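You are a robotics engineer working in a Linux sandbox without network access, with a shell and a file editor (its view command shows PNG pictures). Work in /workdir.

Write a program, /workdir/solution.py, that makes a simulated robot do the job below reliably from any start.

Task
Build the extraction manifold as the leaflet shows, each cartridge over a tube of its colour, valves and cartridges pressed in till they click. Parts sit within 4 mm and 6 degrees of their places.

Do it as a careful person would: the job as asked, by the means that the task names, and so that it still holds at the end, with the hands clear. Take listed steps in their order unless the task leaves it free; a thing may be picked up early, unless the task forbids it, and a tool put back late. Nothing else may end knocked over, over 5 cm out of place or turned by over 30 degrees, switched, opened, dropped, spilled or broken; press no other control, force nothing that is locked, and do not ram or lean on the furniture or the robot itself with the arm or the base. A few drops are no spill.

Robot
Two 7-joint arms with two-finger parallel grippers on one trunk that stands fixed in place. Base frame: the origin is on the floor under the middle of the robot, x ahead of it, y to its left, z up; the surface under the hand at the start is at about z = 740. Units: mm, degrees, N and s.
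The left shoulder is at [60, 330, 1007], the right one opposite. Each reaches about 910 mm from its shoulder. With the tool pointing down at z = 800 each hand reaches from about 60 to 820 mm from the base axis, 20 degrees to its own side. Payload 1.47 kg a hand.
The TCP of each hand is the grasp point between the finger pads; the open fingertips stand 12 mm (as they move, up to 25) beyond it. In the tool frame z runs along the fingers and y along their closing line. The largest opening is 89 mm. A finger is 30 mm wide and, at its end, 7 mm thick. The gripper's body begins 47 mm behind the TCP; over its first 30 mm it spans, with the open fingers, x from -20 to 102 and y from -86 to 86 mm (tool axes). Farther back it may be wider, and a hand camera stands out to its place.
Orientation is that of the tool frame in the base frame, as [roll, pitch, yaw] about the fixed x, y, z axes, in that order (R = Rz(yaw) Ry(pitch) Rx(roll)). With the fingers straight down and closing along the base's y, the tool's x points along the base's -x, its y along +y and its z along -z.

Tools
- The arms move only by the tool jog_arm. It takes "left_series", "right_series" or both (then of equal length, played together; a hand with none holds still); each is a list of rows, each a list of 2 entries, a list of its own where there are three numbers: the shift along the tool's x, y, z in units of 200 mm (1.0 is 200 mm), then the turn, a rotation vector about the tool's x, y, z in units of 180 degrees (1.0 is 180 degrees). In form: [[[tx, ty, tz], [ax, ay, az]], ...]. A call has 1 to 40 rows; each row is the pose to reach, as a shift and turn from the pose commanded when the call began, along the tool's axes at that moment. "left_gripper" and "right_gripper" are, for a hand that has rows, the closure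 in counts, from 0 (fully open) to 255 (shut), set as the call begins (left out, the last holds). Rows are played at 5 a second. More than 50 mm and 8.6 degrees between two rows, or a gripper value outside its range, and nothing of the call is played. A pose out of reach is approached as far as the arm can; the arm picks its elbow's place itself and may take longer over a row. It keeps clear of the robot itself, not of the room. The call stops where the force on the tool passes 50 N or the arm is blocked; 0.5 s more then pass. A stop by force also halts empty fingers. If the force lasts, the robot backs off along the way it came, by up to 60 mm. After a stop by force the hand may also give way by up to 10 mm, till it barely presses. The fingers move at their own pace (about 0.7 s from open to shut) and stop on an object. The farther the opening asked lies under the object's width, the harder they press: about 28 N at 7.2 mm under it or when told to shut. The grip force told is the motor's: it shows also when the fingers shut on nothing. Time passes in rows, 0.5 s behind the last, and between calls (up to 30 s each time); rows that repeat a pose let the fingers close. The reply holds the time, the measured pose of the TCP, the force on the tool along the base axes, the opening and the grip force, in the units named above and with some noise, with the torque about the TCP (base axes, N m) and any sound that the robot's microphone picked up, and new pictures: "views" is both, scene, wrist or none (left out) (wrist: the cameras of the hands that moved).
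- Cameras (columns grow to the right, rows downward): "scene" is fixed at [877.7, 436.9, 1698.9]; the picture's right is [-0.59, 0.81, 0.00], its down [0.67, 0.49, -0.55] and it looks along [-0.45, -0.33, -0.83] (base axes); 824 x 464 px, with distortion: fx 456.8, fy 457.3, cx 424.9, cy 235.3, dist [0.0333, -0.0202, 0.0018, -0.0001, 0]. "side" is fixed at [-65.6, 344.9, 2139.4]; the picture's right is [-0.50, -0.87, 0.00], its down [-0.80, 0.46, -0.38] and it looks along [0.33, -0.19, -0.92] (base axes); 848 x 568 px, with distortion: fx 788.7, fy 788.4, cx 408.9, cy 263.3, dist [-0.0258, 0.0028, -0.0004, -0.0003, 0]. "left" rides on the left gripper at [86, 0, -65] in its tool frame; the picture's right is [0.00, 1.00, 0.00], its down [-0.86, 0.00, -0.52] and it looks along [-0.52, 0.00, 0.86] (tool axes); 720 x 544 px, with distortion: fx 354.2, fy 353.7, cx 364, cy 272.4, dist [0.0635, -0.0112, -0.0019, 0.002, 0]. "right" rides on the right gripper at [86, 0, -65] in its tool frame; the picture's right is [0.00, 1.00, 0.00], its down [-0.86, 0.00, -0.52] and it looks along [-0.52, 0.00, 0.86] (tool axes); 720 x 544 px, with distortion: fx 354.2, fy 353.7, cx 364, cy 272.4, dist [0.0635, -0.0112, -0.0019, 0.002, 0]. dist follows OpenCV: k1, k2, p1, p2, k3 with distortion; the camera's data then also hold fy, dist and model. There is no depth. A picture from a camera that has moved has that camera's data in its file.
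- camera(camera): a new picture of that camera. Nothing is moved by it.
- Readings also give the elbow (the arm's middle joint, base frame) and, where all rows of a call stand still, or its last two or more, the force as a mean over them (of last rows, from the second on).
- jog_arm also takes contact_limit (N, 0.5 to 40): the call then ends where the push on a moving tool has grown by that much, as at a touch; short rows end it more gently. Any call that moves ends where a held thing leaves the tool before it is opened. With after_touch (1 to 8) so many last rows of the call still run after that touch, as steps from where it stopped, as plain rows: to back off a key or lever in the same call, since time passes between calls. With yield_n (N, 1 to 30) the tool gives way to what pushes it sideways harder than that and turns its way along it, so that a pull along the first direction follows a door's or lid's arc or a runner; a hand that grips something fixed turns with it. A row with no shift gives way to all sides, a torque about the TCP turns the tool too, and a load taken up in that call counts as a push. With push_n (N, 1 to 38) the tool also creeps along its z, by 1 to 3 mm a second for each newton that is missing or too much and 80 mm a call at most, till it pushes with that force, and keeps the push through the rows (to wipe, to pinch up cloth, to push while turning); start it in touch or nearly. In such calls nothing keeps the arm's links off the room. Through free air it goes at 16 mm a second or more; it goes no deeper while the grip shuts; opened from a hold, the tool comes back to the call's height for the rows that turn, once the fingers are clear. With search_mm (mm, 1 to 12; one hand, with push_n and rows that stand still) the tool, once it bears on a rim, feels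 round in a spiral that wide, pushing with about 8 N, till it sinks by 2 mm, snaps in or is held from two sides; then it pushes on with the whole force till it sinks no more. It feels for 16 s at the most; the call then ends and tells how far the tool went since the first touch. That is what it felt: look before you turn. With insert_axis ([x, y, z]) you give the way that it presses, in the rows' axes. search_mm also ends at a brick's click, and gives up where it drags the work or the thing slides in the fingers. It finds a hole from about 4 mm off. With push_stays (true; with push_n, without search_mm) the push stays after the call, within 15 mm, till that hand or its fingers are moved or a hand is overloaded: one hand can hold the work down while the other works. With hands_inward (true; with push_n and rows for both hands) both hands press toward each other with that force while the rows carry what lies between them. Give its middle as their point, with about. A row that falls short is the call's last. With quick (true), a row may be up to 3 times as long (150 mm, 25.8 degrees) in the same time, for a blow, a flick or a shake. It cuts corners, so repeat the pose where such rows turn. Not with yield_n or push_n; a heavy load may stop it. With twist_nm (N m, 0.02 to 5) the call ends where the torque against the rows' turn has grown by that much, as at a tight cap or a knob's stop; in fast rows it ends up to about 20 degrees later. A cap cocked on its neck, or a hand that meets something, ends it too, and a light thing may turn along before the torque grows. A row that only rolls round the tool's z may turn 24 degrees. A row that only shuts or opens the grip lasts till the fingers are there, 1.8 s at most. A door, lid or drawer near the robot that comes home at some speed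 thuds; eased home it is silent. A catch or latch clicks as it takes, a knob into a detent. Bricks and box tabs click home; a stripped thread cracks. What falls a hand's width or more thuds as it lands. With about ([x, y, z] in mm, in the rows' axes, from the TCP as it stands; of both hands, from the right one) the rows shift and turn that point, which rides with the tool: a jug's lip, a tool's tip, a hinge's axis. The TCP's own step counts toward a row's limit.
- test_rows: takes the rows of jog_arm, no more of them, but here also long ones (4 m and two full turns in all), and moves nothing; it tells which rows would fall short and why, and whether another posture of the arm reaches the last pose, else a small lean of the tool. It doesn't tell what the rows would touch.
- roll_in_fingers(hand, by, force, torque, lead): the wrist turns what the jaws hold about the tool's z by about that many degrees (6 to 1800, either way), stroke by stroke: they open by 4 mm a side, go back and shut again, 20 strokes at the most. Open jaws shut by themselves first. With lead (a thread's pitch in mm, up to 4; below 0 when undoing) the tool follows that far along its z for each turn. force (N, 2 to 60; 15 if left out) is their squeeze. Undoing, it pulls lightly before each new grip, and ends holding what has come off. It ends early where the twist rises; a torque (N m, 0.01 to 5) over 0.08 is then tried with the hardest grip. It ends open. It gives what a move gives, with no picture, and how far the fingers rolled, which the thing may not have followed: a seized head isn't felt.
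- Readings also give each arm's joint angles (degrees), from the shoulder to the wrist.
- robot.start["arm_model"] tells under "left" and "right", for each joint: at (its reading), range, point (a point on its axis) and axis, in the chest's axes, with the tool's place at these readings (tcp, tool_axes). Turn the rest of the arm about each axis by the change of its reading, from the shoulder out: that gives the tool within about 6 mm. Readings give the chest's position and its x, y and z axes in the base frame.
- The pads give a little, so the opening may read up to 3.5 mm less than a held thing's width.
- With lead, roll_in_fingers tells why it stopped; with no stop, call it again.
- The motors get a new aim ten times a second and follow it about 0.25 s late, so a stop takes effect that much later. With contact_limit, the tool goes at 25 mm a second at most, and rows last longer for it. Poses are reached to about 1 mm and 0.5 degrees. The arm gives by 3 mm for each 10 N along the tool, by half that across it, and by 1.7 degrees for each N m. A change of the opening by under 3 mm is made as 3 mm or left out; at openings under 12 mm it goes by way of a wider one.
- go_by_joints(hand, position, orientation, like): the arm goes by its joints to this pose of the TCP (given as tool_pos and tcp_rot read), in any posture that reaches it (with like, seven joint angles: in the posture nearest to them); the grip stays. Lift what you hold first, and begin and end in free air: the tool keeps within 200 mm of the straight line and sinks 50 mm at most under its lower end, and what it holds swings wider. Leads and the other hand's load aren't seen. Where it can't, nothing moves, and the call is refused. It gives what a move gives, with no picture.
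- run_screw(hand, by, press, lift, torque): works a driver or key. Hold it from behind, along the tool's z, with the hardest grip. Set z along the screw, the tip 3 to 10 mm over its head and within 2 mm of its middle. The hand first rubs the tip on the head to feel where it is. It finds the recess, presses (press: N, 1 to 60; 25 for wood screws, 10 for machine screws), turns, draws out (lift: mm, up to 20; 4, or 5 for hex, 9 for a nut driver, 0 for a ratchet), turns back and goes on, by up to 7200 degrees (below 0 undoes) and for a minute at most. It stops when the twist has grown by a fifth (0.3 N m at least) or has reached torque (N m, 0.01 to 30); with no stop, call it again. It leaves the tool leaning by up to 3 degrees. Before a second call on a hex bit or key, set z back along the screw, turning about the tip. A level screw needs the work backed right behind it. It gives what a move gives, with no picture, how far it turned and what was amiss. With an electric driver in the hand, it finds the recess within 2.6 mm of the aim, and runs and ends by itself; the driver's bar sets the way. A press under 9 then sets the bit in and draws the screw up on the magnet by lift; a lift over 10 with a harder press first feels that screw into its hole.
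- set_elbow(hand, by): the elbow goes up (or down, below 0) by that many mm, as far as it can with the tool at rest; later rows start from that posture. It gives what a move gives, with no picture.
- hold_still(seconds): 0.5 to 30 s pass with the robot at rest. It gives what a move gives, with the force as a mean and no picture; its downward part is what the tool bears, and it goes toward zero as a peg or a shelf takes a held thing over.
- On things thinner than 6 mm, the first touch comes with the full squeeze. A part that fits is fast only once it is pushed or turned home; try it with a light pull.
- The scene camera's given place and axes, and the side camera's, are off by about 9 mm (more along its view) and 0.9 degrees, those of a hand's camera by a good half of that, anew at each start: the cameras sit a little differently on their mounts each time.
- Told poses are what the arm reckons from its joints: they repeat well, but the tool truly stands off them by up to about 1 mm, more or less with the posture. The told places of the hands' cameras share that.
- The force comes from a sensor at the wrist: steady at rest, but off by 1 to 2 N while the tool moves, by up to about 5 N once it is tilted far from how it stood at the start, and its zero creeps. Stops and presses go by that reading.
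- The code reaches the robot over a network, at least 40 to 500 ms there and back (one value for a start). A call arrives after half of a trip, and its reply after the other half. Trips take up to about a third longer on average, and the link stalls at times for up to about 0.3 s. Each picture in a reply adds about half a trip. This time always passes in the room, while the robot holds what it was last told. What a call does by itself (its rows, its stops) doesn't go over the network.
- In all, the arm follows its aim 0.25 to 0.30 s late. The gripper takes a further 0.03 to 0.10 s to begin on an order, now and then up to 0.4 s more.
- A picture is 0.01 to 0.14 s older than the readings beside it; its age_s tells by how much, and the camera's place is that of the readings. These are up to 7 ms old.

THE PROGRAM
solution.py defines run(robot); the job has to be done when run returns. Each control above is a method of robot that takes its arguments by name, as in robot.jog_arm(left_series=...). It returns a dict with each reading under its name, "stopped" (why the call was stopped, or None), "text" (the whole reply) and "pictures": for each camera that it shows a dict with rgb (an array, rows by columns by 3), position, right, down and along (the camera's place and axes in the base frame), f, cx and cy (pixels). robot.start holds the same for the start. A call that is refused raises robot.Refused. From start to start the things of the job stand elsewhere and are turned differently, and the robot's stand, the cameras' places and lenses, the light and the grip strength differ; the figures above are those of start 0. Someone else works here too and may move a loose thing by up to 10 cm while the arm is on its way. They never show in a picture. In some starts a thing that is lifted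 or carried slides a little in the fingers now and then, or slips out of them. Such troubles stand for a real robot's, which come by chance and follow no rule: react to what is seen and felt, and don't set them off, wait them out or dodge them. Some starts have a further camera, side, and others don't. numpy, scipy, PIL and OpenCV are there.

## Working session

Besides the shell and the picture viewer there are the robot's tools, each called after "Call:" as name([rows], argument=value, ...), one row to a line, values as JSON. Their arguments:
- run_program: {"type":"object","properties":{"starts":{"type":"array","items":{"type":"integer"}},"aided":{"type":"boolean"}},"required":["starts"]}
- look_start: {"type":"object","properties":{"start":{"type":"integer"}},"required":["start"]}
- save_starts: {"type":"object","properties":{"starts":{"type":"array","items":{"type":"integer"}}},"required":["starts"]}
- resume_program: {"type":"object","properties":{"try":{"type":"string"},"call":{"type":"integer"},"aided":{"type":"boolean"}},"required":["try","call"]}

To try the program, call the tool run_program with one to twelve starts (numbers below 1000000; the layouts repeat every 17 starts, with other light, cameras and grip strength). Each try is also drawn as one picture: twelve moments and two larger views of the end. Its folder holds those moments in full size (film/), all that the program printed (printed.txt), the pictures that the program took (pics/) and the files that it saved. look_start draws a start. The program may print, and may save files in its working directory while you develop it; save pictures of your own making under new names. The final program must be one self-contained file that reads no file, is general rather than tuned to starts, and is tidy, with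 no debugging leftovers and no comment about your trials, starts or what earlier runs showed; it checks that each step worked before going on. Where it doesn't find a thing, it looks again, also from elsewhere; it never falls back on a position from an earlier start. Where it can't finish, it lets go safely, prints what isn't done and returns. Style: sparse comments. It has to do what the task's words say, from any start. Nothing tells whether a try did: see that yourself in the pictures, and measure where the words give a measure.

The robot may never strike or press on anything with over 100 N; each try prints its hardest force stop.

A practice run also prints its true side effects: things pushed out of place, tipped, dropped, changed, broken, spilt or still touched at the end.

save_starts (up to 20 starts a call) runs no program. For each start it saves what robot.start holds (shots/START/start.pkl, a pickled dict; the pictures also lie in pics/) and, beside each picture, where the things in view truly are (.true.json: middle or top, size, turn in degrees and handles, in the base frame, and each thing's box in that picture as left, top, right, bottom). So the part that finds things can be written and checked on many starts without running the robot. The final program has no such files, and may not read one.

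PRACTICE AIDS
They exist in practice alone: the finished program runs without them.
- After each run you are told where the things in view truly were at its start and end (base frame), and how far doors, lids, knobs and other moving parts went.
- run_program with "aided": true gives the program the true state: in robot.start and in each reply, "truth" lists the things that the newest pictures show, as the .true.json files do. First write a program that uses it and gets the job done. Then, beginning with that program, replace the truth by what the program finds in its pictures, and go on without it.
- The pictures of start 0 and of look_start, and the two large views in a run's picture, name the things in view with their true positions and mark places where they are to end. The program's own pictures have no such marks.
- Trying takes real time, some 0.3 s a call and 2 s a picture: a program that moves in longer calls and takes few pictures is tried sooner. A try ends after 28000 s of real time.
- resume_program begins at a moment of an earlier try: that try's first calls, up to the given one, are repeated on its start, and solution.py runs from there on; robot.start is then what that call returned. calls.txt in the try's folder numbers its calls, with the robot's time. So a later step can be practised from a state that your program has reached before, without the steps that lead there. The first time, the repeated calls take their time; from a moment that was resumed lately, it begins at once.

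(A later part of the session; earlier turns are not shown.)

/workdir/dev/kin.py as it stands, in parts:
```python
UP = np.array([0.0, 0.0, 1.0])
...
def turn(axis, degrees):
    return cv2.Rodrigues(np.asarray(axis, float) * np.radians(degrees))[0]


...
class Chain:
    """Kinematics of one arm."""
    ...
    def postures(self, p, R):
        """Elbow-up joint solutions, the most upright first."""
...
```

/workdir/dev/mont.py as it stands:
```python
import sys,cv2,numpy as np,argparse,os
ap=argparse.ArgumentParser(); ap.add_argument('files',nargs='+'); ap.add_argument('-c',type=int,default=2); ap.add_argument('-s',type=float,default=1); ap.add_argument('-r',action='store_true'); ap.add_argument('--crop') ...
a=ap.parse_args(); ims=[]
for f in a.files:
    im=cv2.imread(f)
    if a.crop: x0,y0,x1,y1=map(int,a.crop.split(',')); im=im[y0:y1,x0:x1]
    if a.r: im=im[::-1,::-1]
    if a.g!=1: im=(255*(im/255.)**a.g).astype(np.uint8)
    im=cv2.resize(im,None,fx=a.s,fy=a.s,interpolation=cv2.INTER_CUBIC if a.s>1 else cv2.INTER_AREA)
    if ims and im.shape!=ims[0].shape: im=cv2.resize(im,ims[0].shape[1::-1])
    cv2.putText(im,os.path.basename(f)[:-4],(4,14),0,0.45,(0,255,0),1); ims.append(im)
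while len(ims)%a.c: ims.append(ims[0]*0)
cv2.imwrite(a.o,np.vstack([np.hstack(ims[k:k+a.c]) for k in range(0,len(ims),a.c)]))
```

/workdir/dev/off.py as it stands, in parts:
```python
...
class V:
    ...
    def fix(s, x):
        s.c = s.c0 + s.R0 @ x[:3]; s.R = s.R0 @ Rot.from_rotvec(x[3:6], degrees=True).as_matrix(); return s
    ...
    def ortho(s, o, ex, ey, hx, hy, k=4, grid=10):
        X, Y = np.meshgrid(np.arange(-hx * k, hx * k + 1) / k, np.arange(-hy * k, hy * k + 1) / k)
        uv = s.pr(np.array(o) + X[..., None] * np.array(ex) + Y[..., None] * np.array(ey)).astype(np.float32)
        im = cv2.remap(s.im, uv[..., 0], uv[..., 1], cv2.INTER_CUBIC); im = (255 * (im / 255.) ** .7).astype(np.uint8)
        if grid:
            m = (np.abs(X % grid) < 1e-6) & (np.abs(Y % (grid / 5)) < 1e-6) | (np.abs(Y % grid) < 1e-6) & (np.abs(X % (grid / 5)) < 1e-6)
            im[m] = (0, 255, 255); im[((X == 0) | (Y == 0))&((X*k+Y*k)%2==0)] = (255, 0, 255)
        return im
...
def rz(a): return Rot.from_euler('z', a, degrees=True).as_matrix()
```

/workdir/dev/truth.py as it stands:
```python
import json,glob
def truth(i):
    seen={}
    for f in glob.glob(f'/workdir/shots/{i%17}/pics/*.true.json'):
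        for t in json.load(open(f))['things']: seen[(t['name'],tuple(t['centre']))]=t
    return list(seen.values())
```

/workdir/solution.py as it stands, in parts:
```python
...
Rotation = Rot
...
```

View /workdir/tmp/m.png

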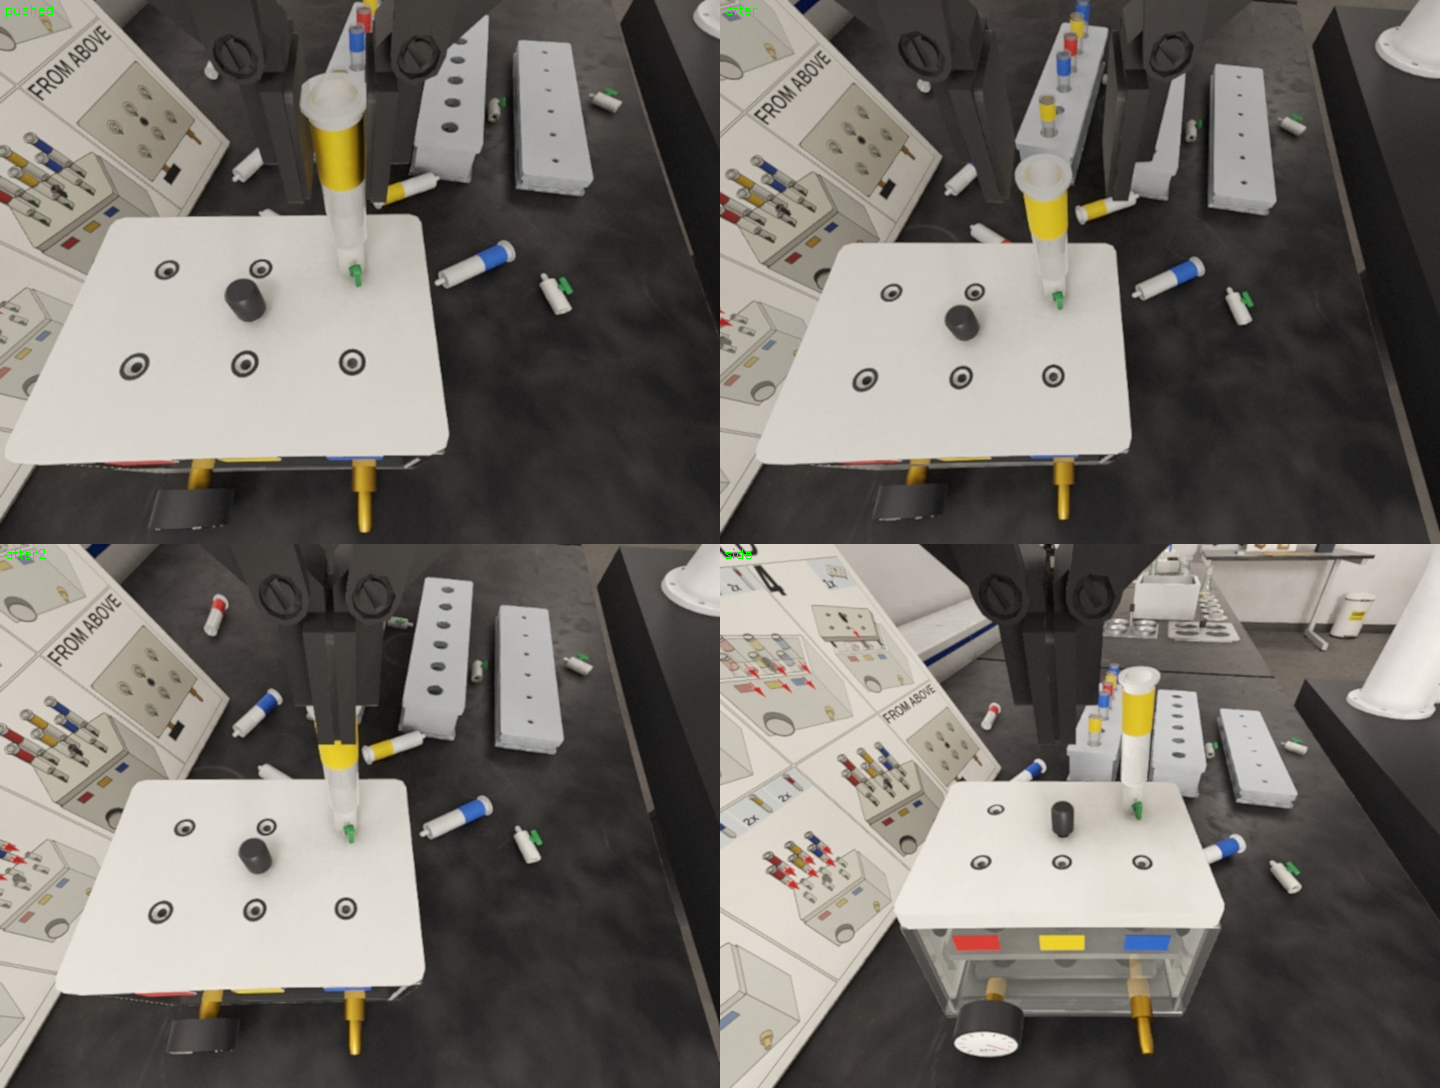

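```bash
cd /workdir; cat > tmp/lean.py <<'E'
import sys; sys.path.insert(0,'dev')
from off import *
cal=np.load('tmp/calL.npy')
TR=rz(-168.2); T=np.array([534.3,270.2,0]); port=T+TR@[46,24,0]
print(port)
ims=[]
for n in ['010_start0/over','011_start0/pushed','011_start0/after','011_start0/side']:
    v=V('runs/'+n).fix(cal)
    a=v.ortho(port+[0,0,958],-TR[:,0]*-1,-TR[:,1],25,25,k=7)
    b=v.ortho(port+[0,0,900],TR[:,0],[0,0,-1],25,70,k=7)
    c=v.ortho(T+TR@[46,-24,866],TR[:,0],-TR[:,1],25,10,k=7)
    ims.append(np.vstack([a,b,c]))
cv2.imwrite('tmp/m.png',np.hstack(ims))
E
python tmp/lean.py
```

```text
[494.18 237.3    0.  ]
```

View /workdir/tmp/m.png

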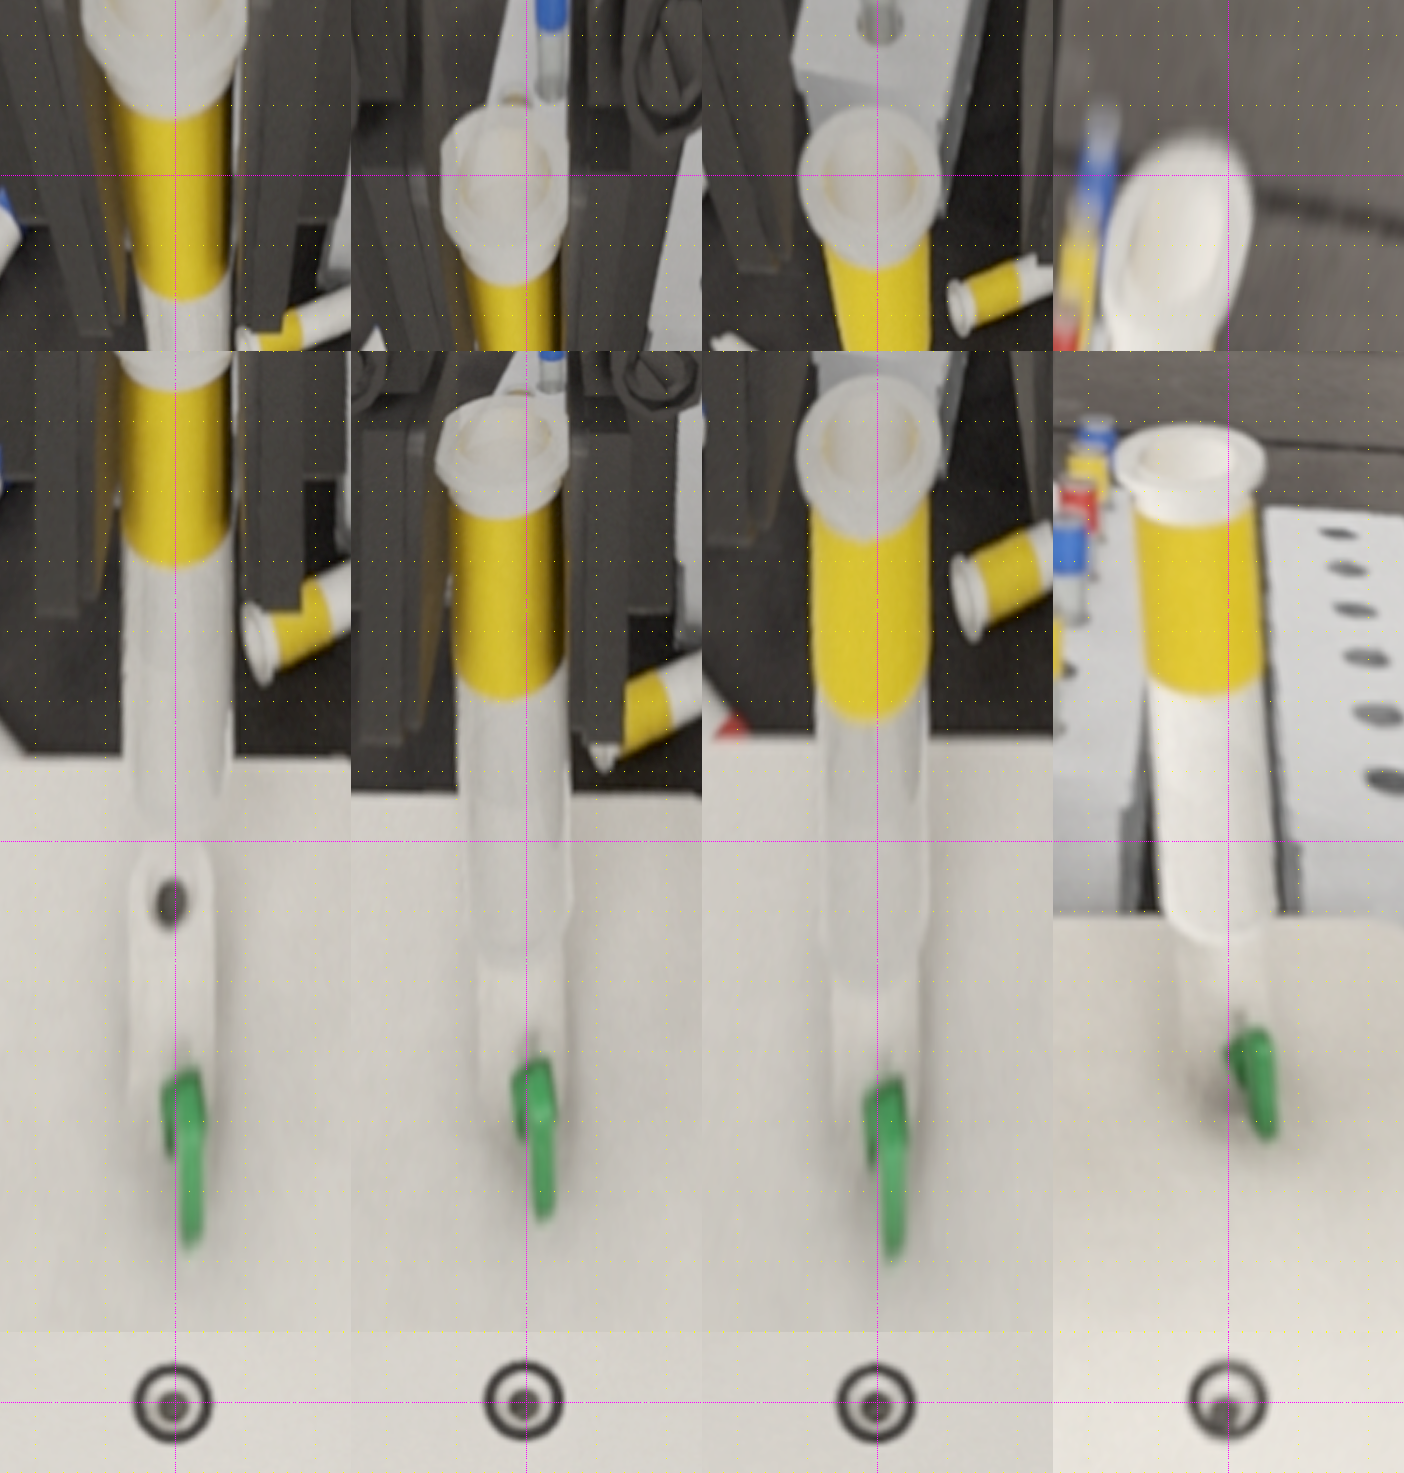

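```bash
cd /workdir
python - <<'E'
import sys; sys.path.insert(0,'dev')
from truth import truth
import pickle, numpy as np
for i in range(17):
    T=truth(i); d=pickle.load(open(f'shots/{i}/start.pkl','rb'))
    tubes=[t for t in T if 'tube' in t['name']]
    g=lambda n:[(round(t['centre'][0]),round(t['centre'][1]),t['foot_top_z'][0],round(t['yaw'])) for t in T if n in t['name']]
    print(i,d['left_tool_pos'],d['right_tool_pos'],'tubes',tubes[0]['centre'][0],np.mean([t['centre'][1] for t in tubes]),len(tubes),g('tank'),g('lid'),g('rack'))
print(T[0])
E
python dev/mont.py shots/{0,1,2,3,4,5,6,7,8,9,10,11,12,13,14,15}/pics/000_left.png -r -c 4 -s 0.55
```

```text
0 [407.8, 219.4, 1026.0] [442.3, -135.4, 1035.3] tubes 555.0 -90.0 6 [(531, 285, 740.0, -168)] [(319, 297, 740.0, 115)] [(472, 479, 740.0, -167)]
1 [427.7, 176.5, 1024.6] [418.4, -198.1, 1041.8] tubes 586.0 -123.0 6 [(456, 174, 740.0, 176)] [(354, 420, 740.0, -86)] [(538, 355, 740.0, -50)]
2 [400.0, 231.6, 1047.1] [386.3, -66.0, 1078.7] tubes 535.0 -32.0 6 [(540, 250, 740.0, 93)] [(316, 296, 740.0, 169)] [(544, 433, 740.0, 174)]
3 [374.2, 114.1, 1103.6] [357.1, -161.1, 1118.6] tubes 595.0 -113.83333333333333 6 [(391, 263, 740.0, 16)] [(381, 510, 740.0, 131)] [(663, 439, 740.0, 31)]
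4 [440.5, 302.2, 1024.9] [458.9, -59.8, 1023.5] tubes 586.0 -14.0 6 [(361, 240, 740.0, 0)] [(421, 490, 740.0, -123)] [(700, 494, 740.0, -47)]
5 [347.0, 369.5, 1114.2] [462.5, 10.0, 1094.9] tubes 697.0 7.0 6 [(487, 300, 740.0, -104)] [(466, 553, 740.0, 100)] [(643, 509, 740.0, 105)]
6 [381.1, 262.1, 1117.3] [368.1, -132.0, 1107.9] tubes 670.0 -73.5 6 [(473, 214, 740.0, 89)] [(442, 441, 740.0, 159)] [(643, 420, 740.0, -155)]
7 [358.1, 156.8, 1115.6] [377.8, -103.3, 1092.0] tubes 640.0 -84.33333333333333 6 [(559, 179, 740.0, 159)] [(476, 469, 740.0, 35)] [(694, 443, 740.0, 87)]
8 [447.1, 120.3, 1044.4] [415.1, -204.9, 1081.8] tubes 649.0 -133.0 6 [(504, 180, 740.0, 59)] [(466, 417, 740.0, 72)] [(690, 405, 740.0, -177)]
9 [424.5, 183.5, 1037.9] [376.9, -107.0, 1116.3] tubes 555.0 -40.0 6 [(371, 257, 740.0, -169)] [(452, 573, 740.0, 113)] [(557, 351, 740.0, -78)]
10 [366.4, 139.4, 1106.1] [439.6, -144.5, 1051.6] tubes 605.0 -40.0 6 [(556, 219, 740.0, -49)] [(375, 466, 740.0, -95)] [(552, 473, 740.0, 124)]
11 [439.0, 303.4, 1041.4] [390.1, -36.8, 1055.4] tubes 586.0 60.0 6 [(550, 290, 740.0, -91)] [(354, 533, 740.0, -42)] [(554, 528, 740.0, 113)]
12 [374.3, 114.0, 1101.3] [399.8, -232.6, 1046.4] tubes 655.0 -190.0 6 [(568, 94, 740.0, 10)] [(427, 382, 740.0, -80)] [(595, 345, 740.0, -99)]
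13 [367.6, 134.0, 1084.5] [442.2, -136.1, 1050.3] tubes 555.0 -140.0 6 [(546, 167, 740.0, -177)] [(341, 374, 740.0, -52)] [(529, 387, 740.0, -95)]
14 [366.6, 137.5, 1112.5] [427.9, -177.2, 1068.8] tubes 655.0 -90.0 6 [(550, 202, 740.0, 2)] [(429, 441, 740.0, 74)] [(616, 462, 740.0, -146)]
15 [364.4, 144.8, 1121.4] [373.9, -116.7, 1099.9] tubes 605.0 -40.0 6 [(524, 216, 740.0, -101)] [(385, 479, 740.0, -86)] [(568, 465, 740.0, 109)]
16 [366.2, 138.8, 1087.9] [363.7, -145.2, 1091.9] tubes 605.0 -140.0 6 [(444, 159, 740.0, -148)] [(389, 454, 740.0, -46)] [(589, 347, 740.0, -171)]
{'name': 'manifold tank', 'centre': [444.0, 159.0, 796.0], 'size': [166.0, 146.0, 113.0], 'yaw': -148.0, 'tilt': 0, 'foot_top_z': [740.0, 853.0], 'box': [279, 131, 471, 338]}
```

View /workdir/tmp/m.png

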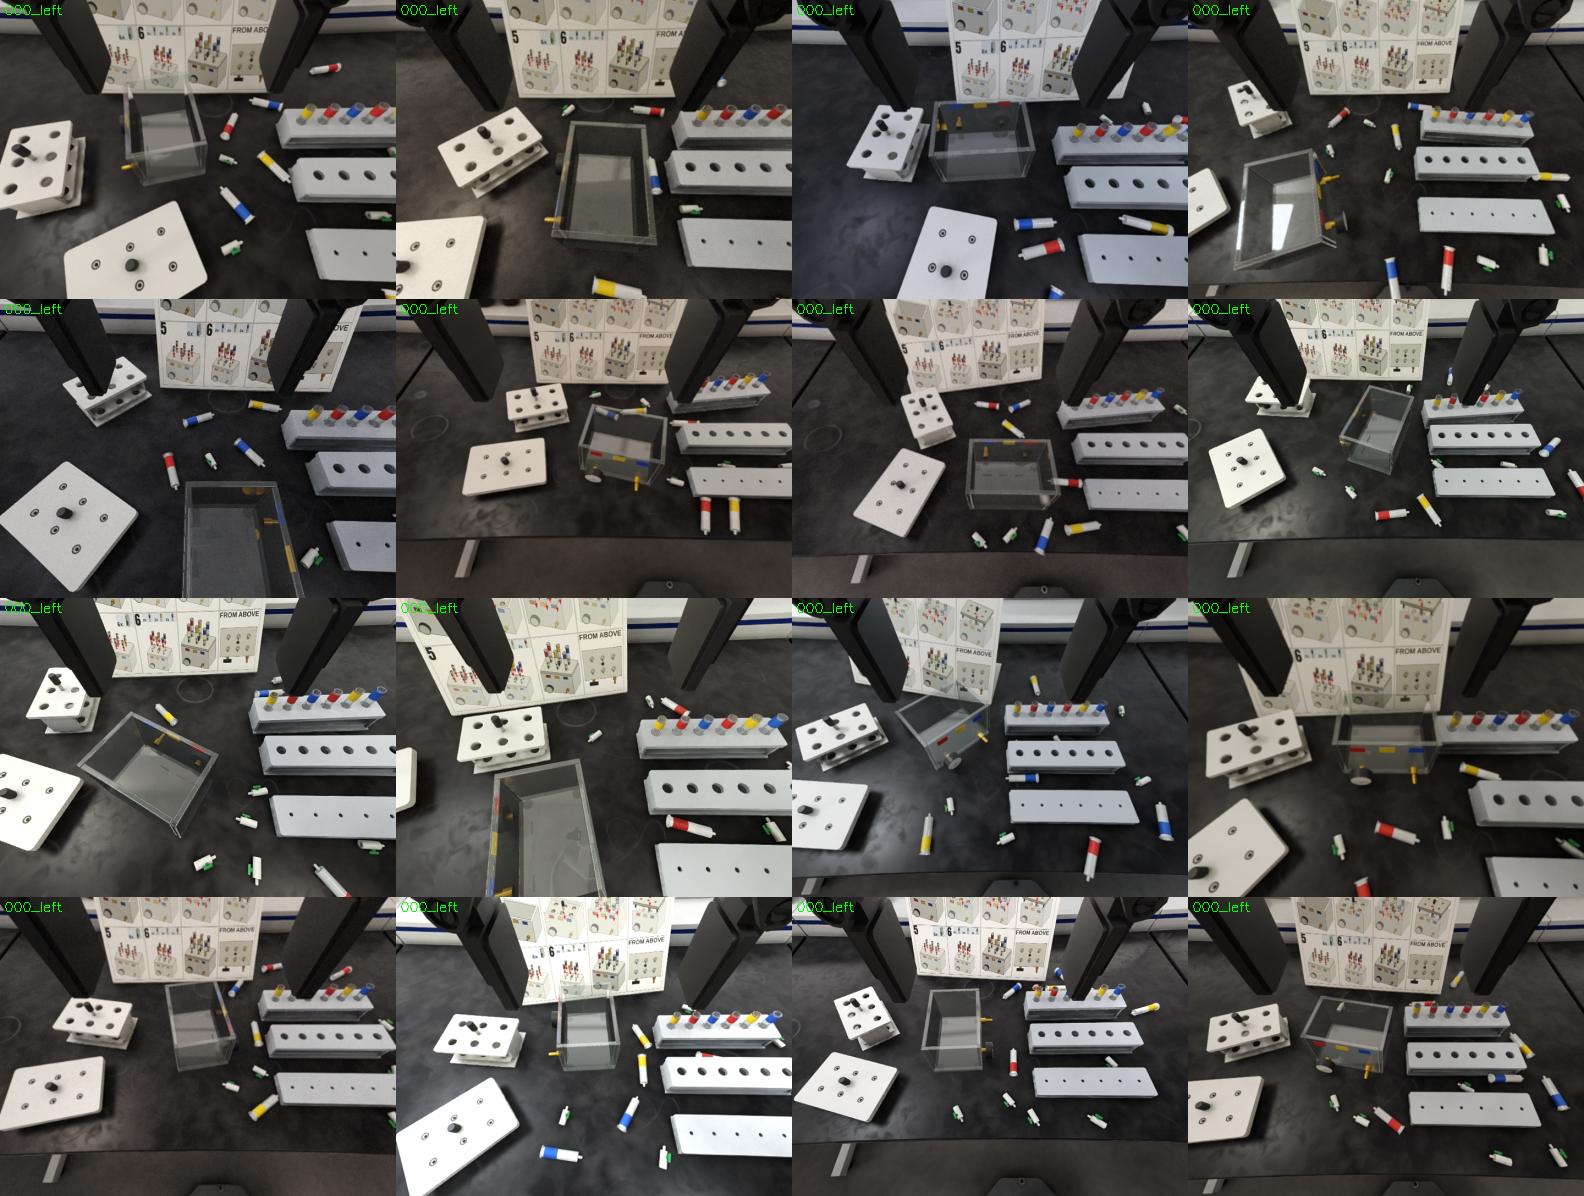

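```bash
cd /workdir; mkdir -p src; cat > dev/probe_survey.py <<'E'
import pickle
import cv2
import numpy as np
from scipy.spatial.transform import Rotation
E
cat dev/kin.py >> dev/probe_survey.py; cat >> dev/probe_survey.py <<'E'

LENS = np.array([86.4, 0, -65.8])
def downward(yaw, lean=0):
    return turn(UP, yaw) @ turn([0, 1, 0], -lean) @ np.diag([-1., 1, -1])
class Arm:
    def __init__(s, robot, side):
        s.r, s.side = robot, side
        s.ch = Chain(robot.start['arm_model'][side], np.array(robot.start['chest position']), side)
    def go(s, p, R):
        q = next(s.ch.postures(np.array(p, float), R), None)
        if q is None:
            print('no posture', s.side, np.round(p)); return False
        try:
            s.r.go_by_joints(hand=s.side, position=list(map(float, p)), orientation=list(Rotation.from_matrix(R).as_euler('xyz', degrees=True)), like=list(q))
        except s.r.Refused as e:
            print('refused', s.side, np.round(p), str(e)[:150]); return False
        return True
    def snap(s, name):
        o = s.r.jog_arm(**{s.side + '_series': [[[0, 0, 0], [0, 0, 0]]]}, views='wrist')
        pic = dict(o['pictures'][s.side]); pic['reply'] = {k: v for k, v in o.items() if k != 'pictures'}
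        cv2.imwrite(name + '.png', pic.pop('rgb')[..., ::-1]); pickle.dump(pic, open(name + '.pkl', 'wb'))
    def at(s, name, cam, yaw, pitch):
        R = downward(yaw, pitch - 31.2)
        if s.go(np.array(cam) - R @ LENS, R): s.snap(name)
    def view(s, name, target, dist, yaw, pitch):
        s.at(name, target - dist * downward(yaw, pitch)[:, 2], yaw, pitch)
def run(robot):
    L, R = Arm(robot, 'left'), Arm(robot, 'right')
    tubes = [t['centre'] for t in robot.start['truth'] if 'tube' in t['name']]
    c = np.array([tubes[0][0] - 220, np.mean([t[1] for t in tubes]), 760])
    R.at('R0', (300, -300, 1150), 0, 20)
    for i, a in enumerate([((300, 450, 1150), 0, 20), ((300, 150, 1150), 0, 20), ((600, 450, 1160), 180, 0), ((600, 150, 1160), 180, 0)]): L.at('L%d' % i, *a)
    R.go((350, -480, 1080), downward(-20))
    for i, a in enumerate([(240, 180, 0), (240, 90, 0), (260, -90, 40), (260, 0, 40), (240, -90, 5)]): L.view('Lc%d' % i, c, *a)
    L.go((350, 480, 1080), downward(0))
    for i, a in enumerate([((330, -20, 1150), 0, 20), ((600, -20, 1160), 180, 0), ((600, -300, 1160), 180, 0)]): R.at('R%d' % (i + 1), *a)
    for i, a in enumerate([(240, 180, 0), (240, -90, 0), (260, 90, 40), (260, 0, 40), (240, 90, 5)]): R.view('Rc%d' % i, c, *a)
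E
cp dev/probe_survey.py solution.py
```

```text
(no output)
```

Call:
run_program(starts=[0,1,13], aided=true)

```text
start 0: the program ran to its end; ended at 116 s after 38 calls; force stops 0; side effects: none; picture: runs/012_start0/film.png
truly, at the start (base frame, mm): manifold tank middle [531.0, 285.0, 796.0], turned -168.0 degrees; collection rack middle [472.0, 479.0, 788.0], turned -167.0 degrees; manifold lid middle [319.0, 297.0, 770.0], turned 115.0 degrees; red collection tube middle [555.0, -110.0, 787.0], turned 90.0 degrees; yellow collection tube middle [555.0, 10.0, 787.0], turned 90.0 degrees; blue collection tube middle [555.0, -190.0, 787.0], turned 90.0 degrees; red collection tube middle [555.0, -30.0, 787.0], turned 90.0 degrees; yellow collection tube middle [555.0, -150.0, 787.0], turned 90.0 degrees; blue collection tube middle [555.0, -70.0, 787.0], turned 90.0 degrees; slip valve middle [502.0, -168.0, 748.0], turned -95.0 degrees; slip valve middle [340.0, 156.0, 748.0], turned 22.0 degrees; slip valve middle [389.0, -88.0, 748.0], turned 0.0 degrees; slip valve middle [266.0, -121.0, 748.0], turned 54.0 degrees; slip valve middle [492.0, 150.0, 748.0], turned -24.0 degrees; slip valve middle [438.0, -270.0, 748.0], turned -109.0 degrees; red sorbent cartridge middle [581.0, 137.0, 749.0], turned -25.0 degrees
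truly, at the end (base frame, mm): manifold tank middle [531.0, 285.0, 796.0], turned -168.0 degrees; collection rack middle [472.0, 479.0, 788.0], turned -167.0 degrees; manifold lid middle [319.0, 297.0, 770.0], turned 115.0 degrees; red collection tube middle [555.0, -110.0, 787.0], turned 90.0 degrees; yellow collection tube middle [555.0, 10.0, 787.0], turned 90.0 degrees; blue collection tube middle [555.0, -190.0, 787.0], turned 90.0 degrees; red collection tube middle [555.0, -30.0, 787.0], turned 90.0 degrees; yellow collection tube middle [555.0, -150.0, 787.0], turned 90.0 degrees; blue collection tube middle [555.0, -70.0, 787.0], turned 90.0 degrees; slip valve middle [502.0, -168.0, 748.0], turned -95.0 degrees; slip valve middle [340.0, 156.0, 748.0], turned 22.0 degrees; slip valve middle [389.0, -88.0, 748.0], turned 0.0 degrees; slip valve middle [266.0, -121.0, 748.0], turned 54.0 degrees; slip valve middle [492.0, 150.0, 748.0], turned -24.0 degrees; slip valve middle [438.0, -270.0, 748.0], turned -109.0 degrees; red sorbent cartridge middle [581.0, 137.0, 749.0], turned -25.0 degrees

start 1: the program ran to its end; ended at 110 s after 38 calls; force stops 0; side effects: none; picture: runs/012_start1/film.png
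truly, at the start (base frame, mm): manifold tank middle [456.0, 174.0, 796.0], turned 176.0 degrees; collection rack middle [538.0, 355.0, 788.0], turned -50.0 degrees; manifold lid middle [354.0, 420.0, 770.0], turned -86.0 degrees; red collection tube middle [586.0, -143.0, 787.0], turned 90.0 degrees; yellow collection tube middle [586.0, -23.0, 787.0], turned 90.0 degrees; blue collection tube middle [586.0, -223.0, 787.0], turned 90.0 degrees; red collection tube middle [586.0, -63.0, 787.0], turned 90.0 degrees; yellow collection tube middle [586.0, -183.0, 787.0], turned 90.0 degrees; blue collection tube middle [586.0, -103.0, 787.0], turned 90.0 degrees; slip valve middle [659.0, 237.0, 748.0], turned -130.0 degrees; slip valve middle [291.0, -141.0, 748.0], turned 146.0 degrees; slip valve middle [433.0, 8.0, 748.0], turned 2.0 degrees; slip valve middle [314.0, -87.0, 748.0], turned 152.0 degrees; slip valve middle [376.0, -249.0, 748.0], turned -91.0 degrees; slip valve middle [324.0, -226.0, 748.0], turned -179.0 degrees; red sorbent cartridge middle [657.0, 53.0, 749.0], turned 78.0 degrees
truly, at the end (base frame, mm): manifold tank middle [456.0, 174.0, 796.0], turned 176.0 degrees; collection rack middle [538.0, 355.0, 788.0], turned -50.0 degrees; manifold lid middle [354.0, 420.0, 770.0], turned -86.0 degrees; red collection tube middle [586.0, -143.0, 787.0], turned 90.0 degrees; yellow collection tube middle [586.0, -23.0, 787.0], turned 90.0 degrees; blue collection tube middle [586.0, -223.0, 787.0], turned 90.0 degrees; red collection tube middle [586.0, -63.0, 787.0], turned 90.0 degrees; yellow collection tube middle [586.0, -183.0, 787.0], turned 90.0 degrees; blue collection tube middle [586.0, -103.0, 787.0], turned 90.0 degrees; slip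 valve middle [659.0, 237.0, 748.0], turned -130.0 degrees; slip valve middle [291.0, -141.0, 748.0], turned 146.0 degrees; slip valve middle [433.0, 8.0, 748.0], turned 2.0 degrees; slip valve middle [314.0, -87.0, 748.0], turned 152.0 degrees; slip valve middle [376.0, -249.0, 748.0], turned -91.0 degrees; slip valve middle [324.0, -226.0, 748.0], turned -179.0 degrees; red sorbent cartridge middle [657.0, 53.0, 749.0], turned 78.0 degrees

start 13: the program ran to its end; ended at 108 s after 38 calls; force stops 0; side effects: none; picture: runs/012_start13/film.png
truly, at the start (base frame, mm): manifold tank middle [546.0, 167.0, 796.0], turned -177.0 degrees; collection rack middle [529.0, 387.0, 788.0], turned -95.0 degrees; manifold lid middle [341.0, 374.0, 770.0], turned -52.0 degrees; red collection tube middle [555.0, -160.0, 787.0], turned 90.0 degrees; yellow collection tube middle [555.0, -40.0, 787.0], turned 90.0 degrees; blue collection tube middle [555.0, -240.0, 787.0], turned 90.0 degrees; red collection tube middle [555.0, -80.0, 787.0], turned 90.0 degrees; yellow collection tube middle [555.0, -200.0, 787.0], turned 90.0 degrees; blue collection tube middle [555.0, -120.0, 787.0], turned 90.0 degrees; slip valve middle [644.0, -121.0, 745.0], turned 153.0 degrees; slip valve middle [367.0, 193.0, 748.0], turned 77.0 degrees; slip valve middle [543.0, -298.0, 748.0], turned 116.0 degrees; slip valve middle [707.0, -152.0, 748.0], turned 169.0 degrees; slip valve middle [297.0, 11.0, 748.0], turned 74.0 degrees; slip valve middle [269.0, -248.0, 745.0], turned 95.0 degrees; red sorbent cartridge middle [492.0, -138.0, 749.0], turned -102.0 degrees
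truly, at the end (base frame, mm): manifold tank middle [546.0, 167.0, 796.0], turned -177.0 degrees; collection rack middle [529.0, 387.0, 788.0], turned -95.0 degrees; manifold lid middle [341.0, 374.0, 770.0], turned -52.0 degrees; red collection tube middle [555.0, -160.0, 787.0], turned 90.0 degrees; yellow collection tube middle [555.0, -40.0, 787.0], turned 90.0 degrees; blue collection tube middle [555.0, -240.0, 787.0], turned 90.0 degrees; red collection tube middle [555.0, -80.0, 787.0], turned 90.0 degrees; yellow collection tube middle [555.0, -200.0, 787.0], turned 90.0 degrees; blue collection tube middle [555.0, -120.0, 787.0], turned 90.0 degrees; slip valve middle [644.0, -121.0, 745.0], turned 153.0 degrees; slip valve middle [367.0, 193.0, 748.0], turned 77.0 degrees; slip valve middle [543.0, -298.0, 748.0], turned 116.0 degrees; slip valve middle [707.0, -152.0, 748.0], turned 169.0 degrees; slip valve middle [297.0, 11.0, 748.0], turned 74.0 degrees; slip valve middle [269.0, -248.0, 745.0], turned 95.0 degrees; red sorbent cartridge middle [492.0, -138.0, 749.0], turned -102.0 degrees
```

```bash
ls /workdir/runs
```

```text
002_start0
003_start0
004_start0
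005_start0
006_start0
007_start0
008_start0
009_start0
010_start0
011_start0
012_start0
012_start1
012_start13
```

```bash
cd /workdir; cat runs/012_start*/printed.txt; ls runs/012_start13; python dev/mont.py runs/012_start13/{L0,L1,R1,R0}.png -r -c 2 -o tmp/a.png; python dev/mont.py runs/012_start13/{L2,L3,R2,R3}.png -c 2 -o tmp/b.png
```

```text
L0.pkl
L0.png
L1.pkl
L1.png
L2.pkl
L2.png
L3.pkl
L3.png
Lc0.pkl
Lc0.png
Lc1.pkl
Lc1.png
Lc2.pkl
Lc2.png
Lc3.pkl
Lc3.png
Lc4.pkl
Lc4.png
R0.pkl
R0.png
R1.pkl
R1.png
R2.pkl
R2.png
R3.pkl
R3.png
Rc0.pkl
Rc0.png
Rc1.pkl
Rc1.png
Rc2.pkl
Rc2.png
Rc3.pkl
Rc3.png
Rc4.pkl
Rc4.png
calls.txt
film
film.png
pics
printed.txt
solution.py
```

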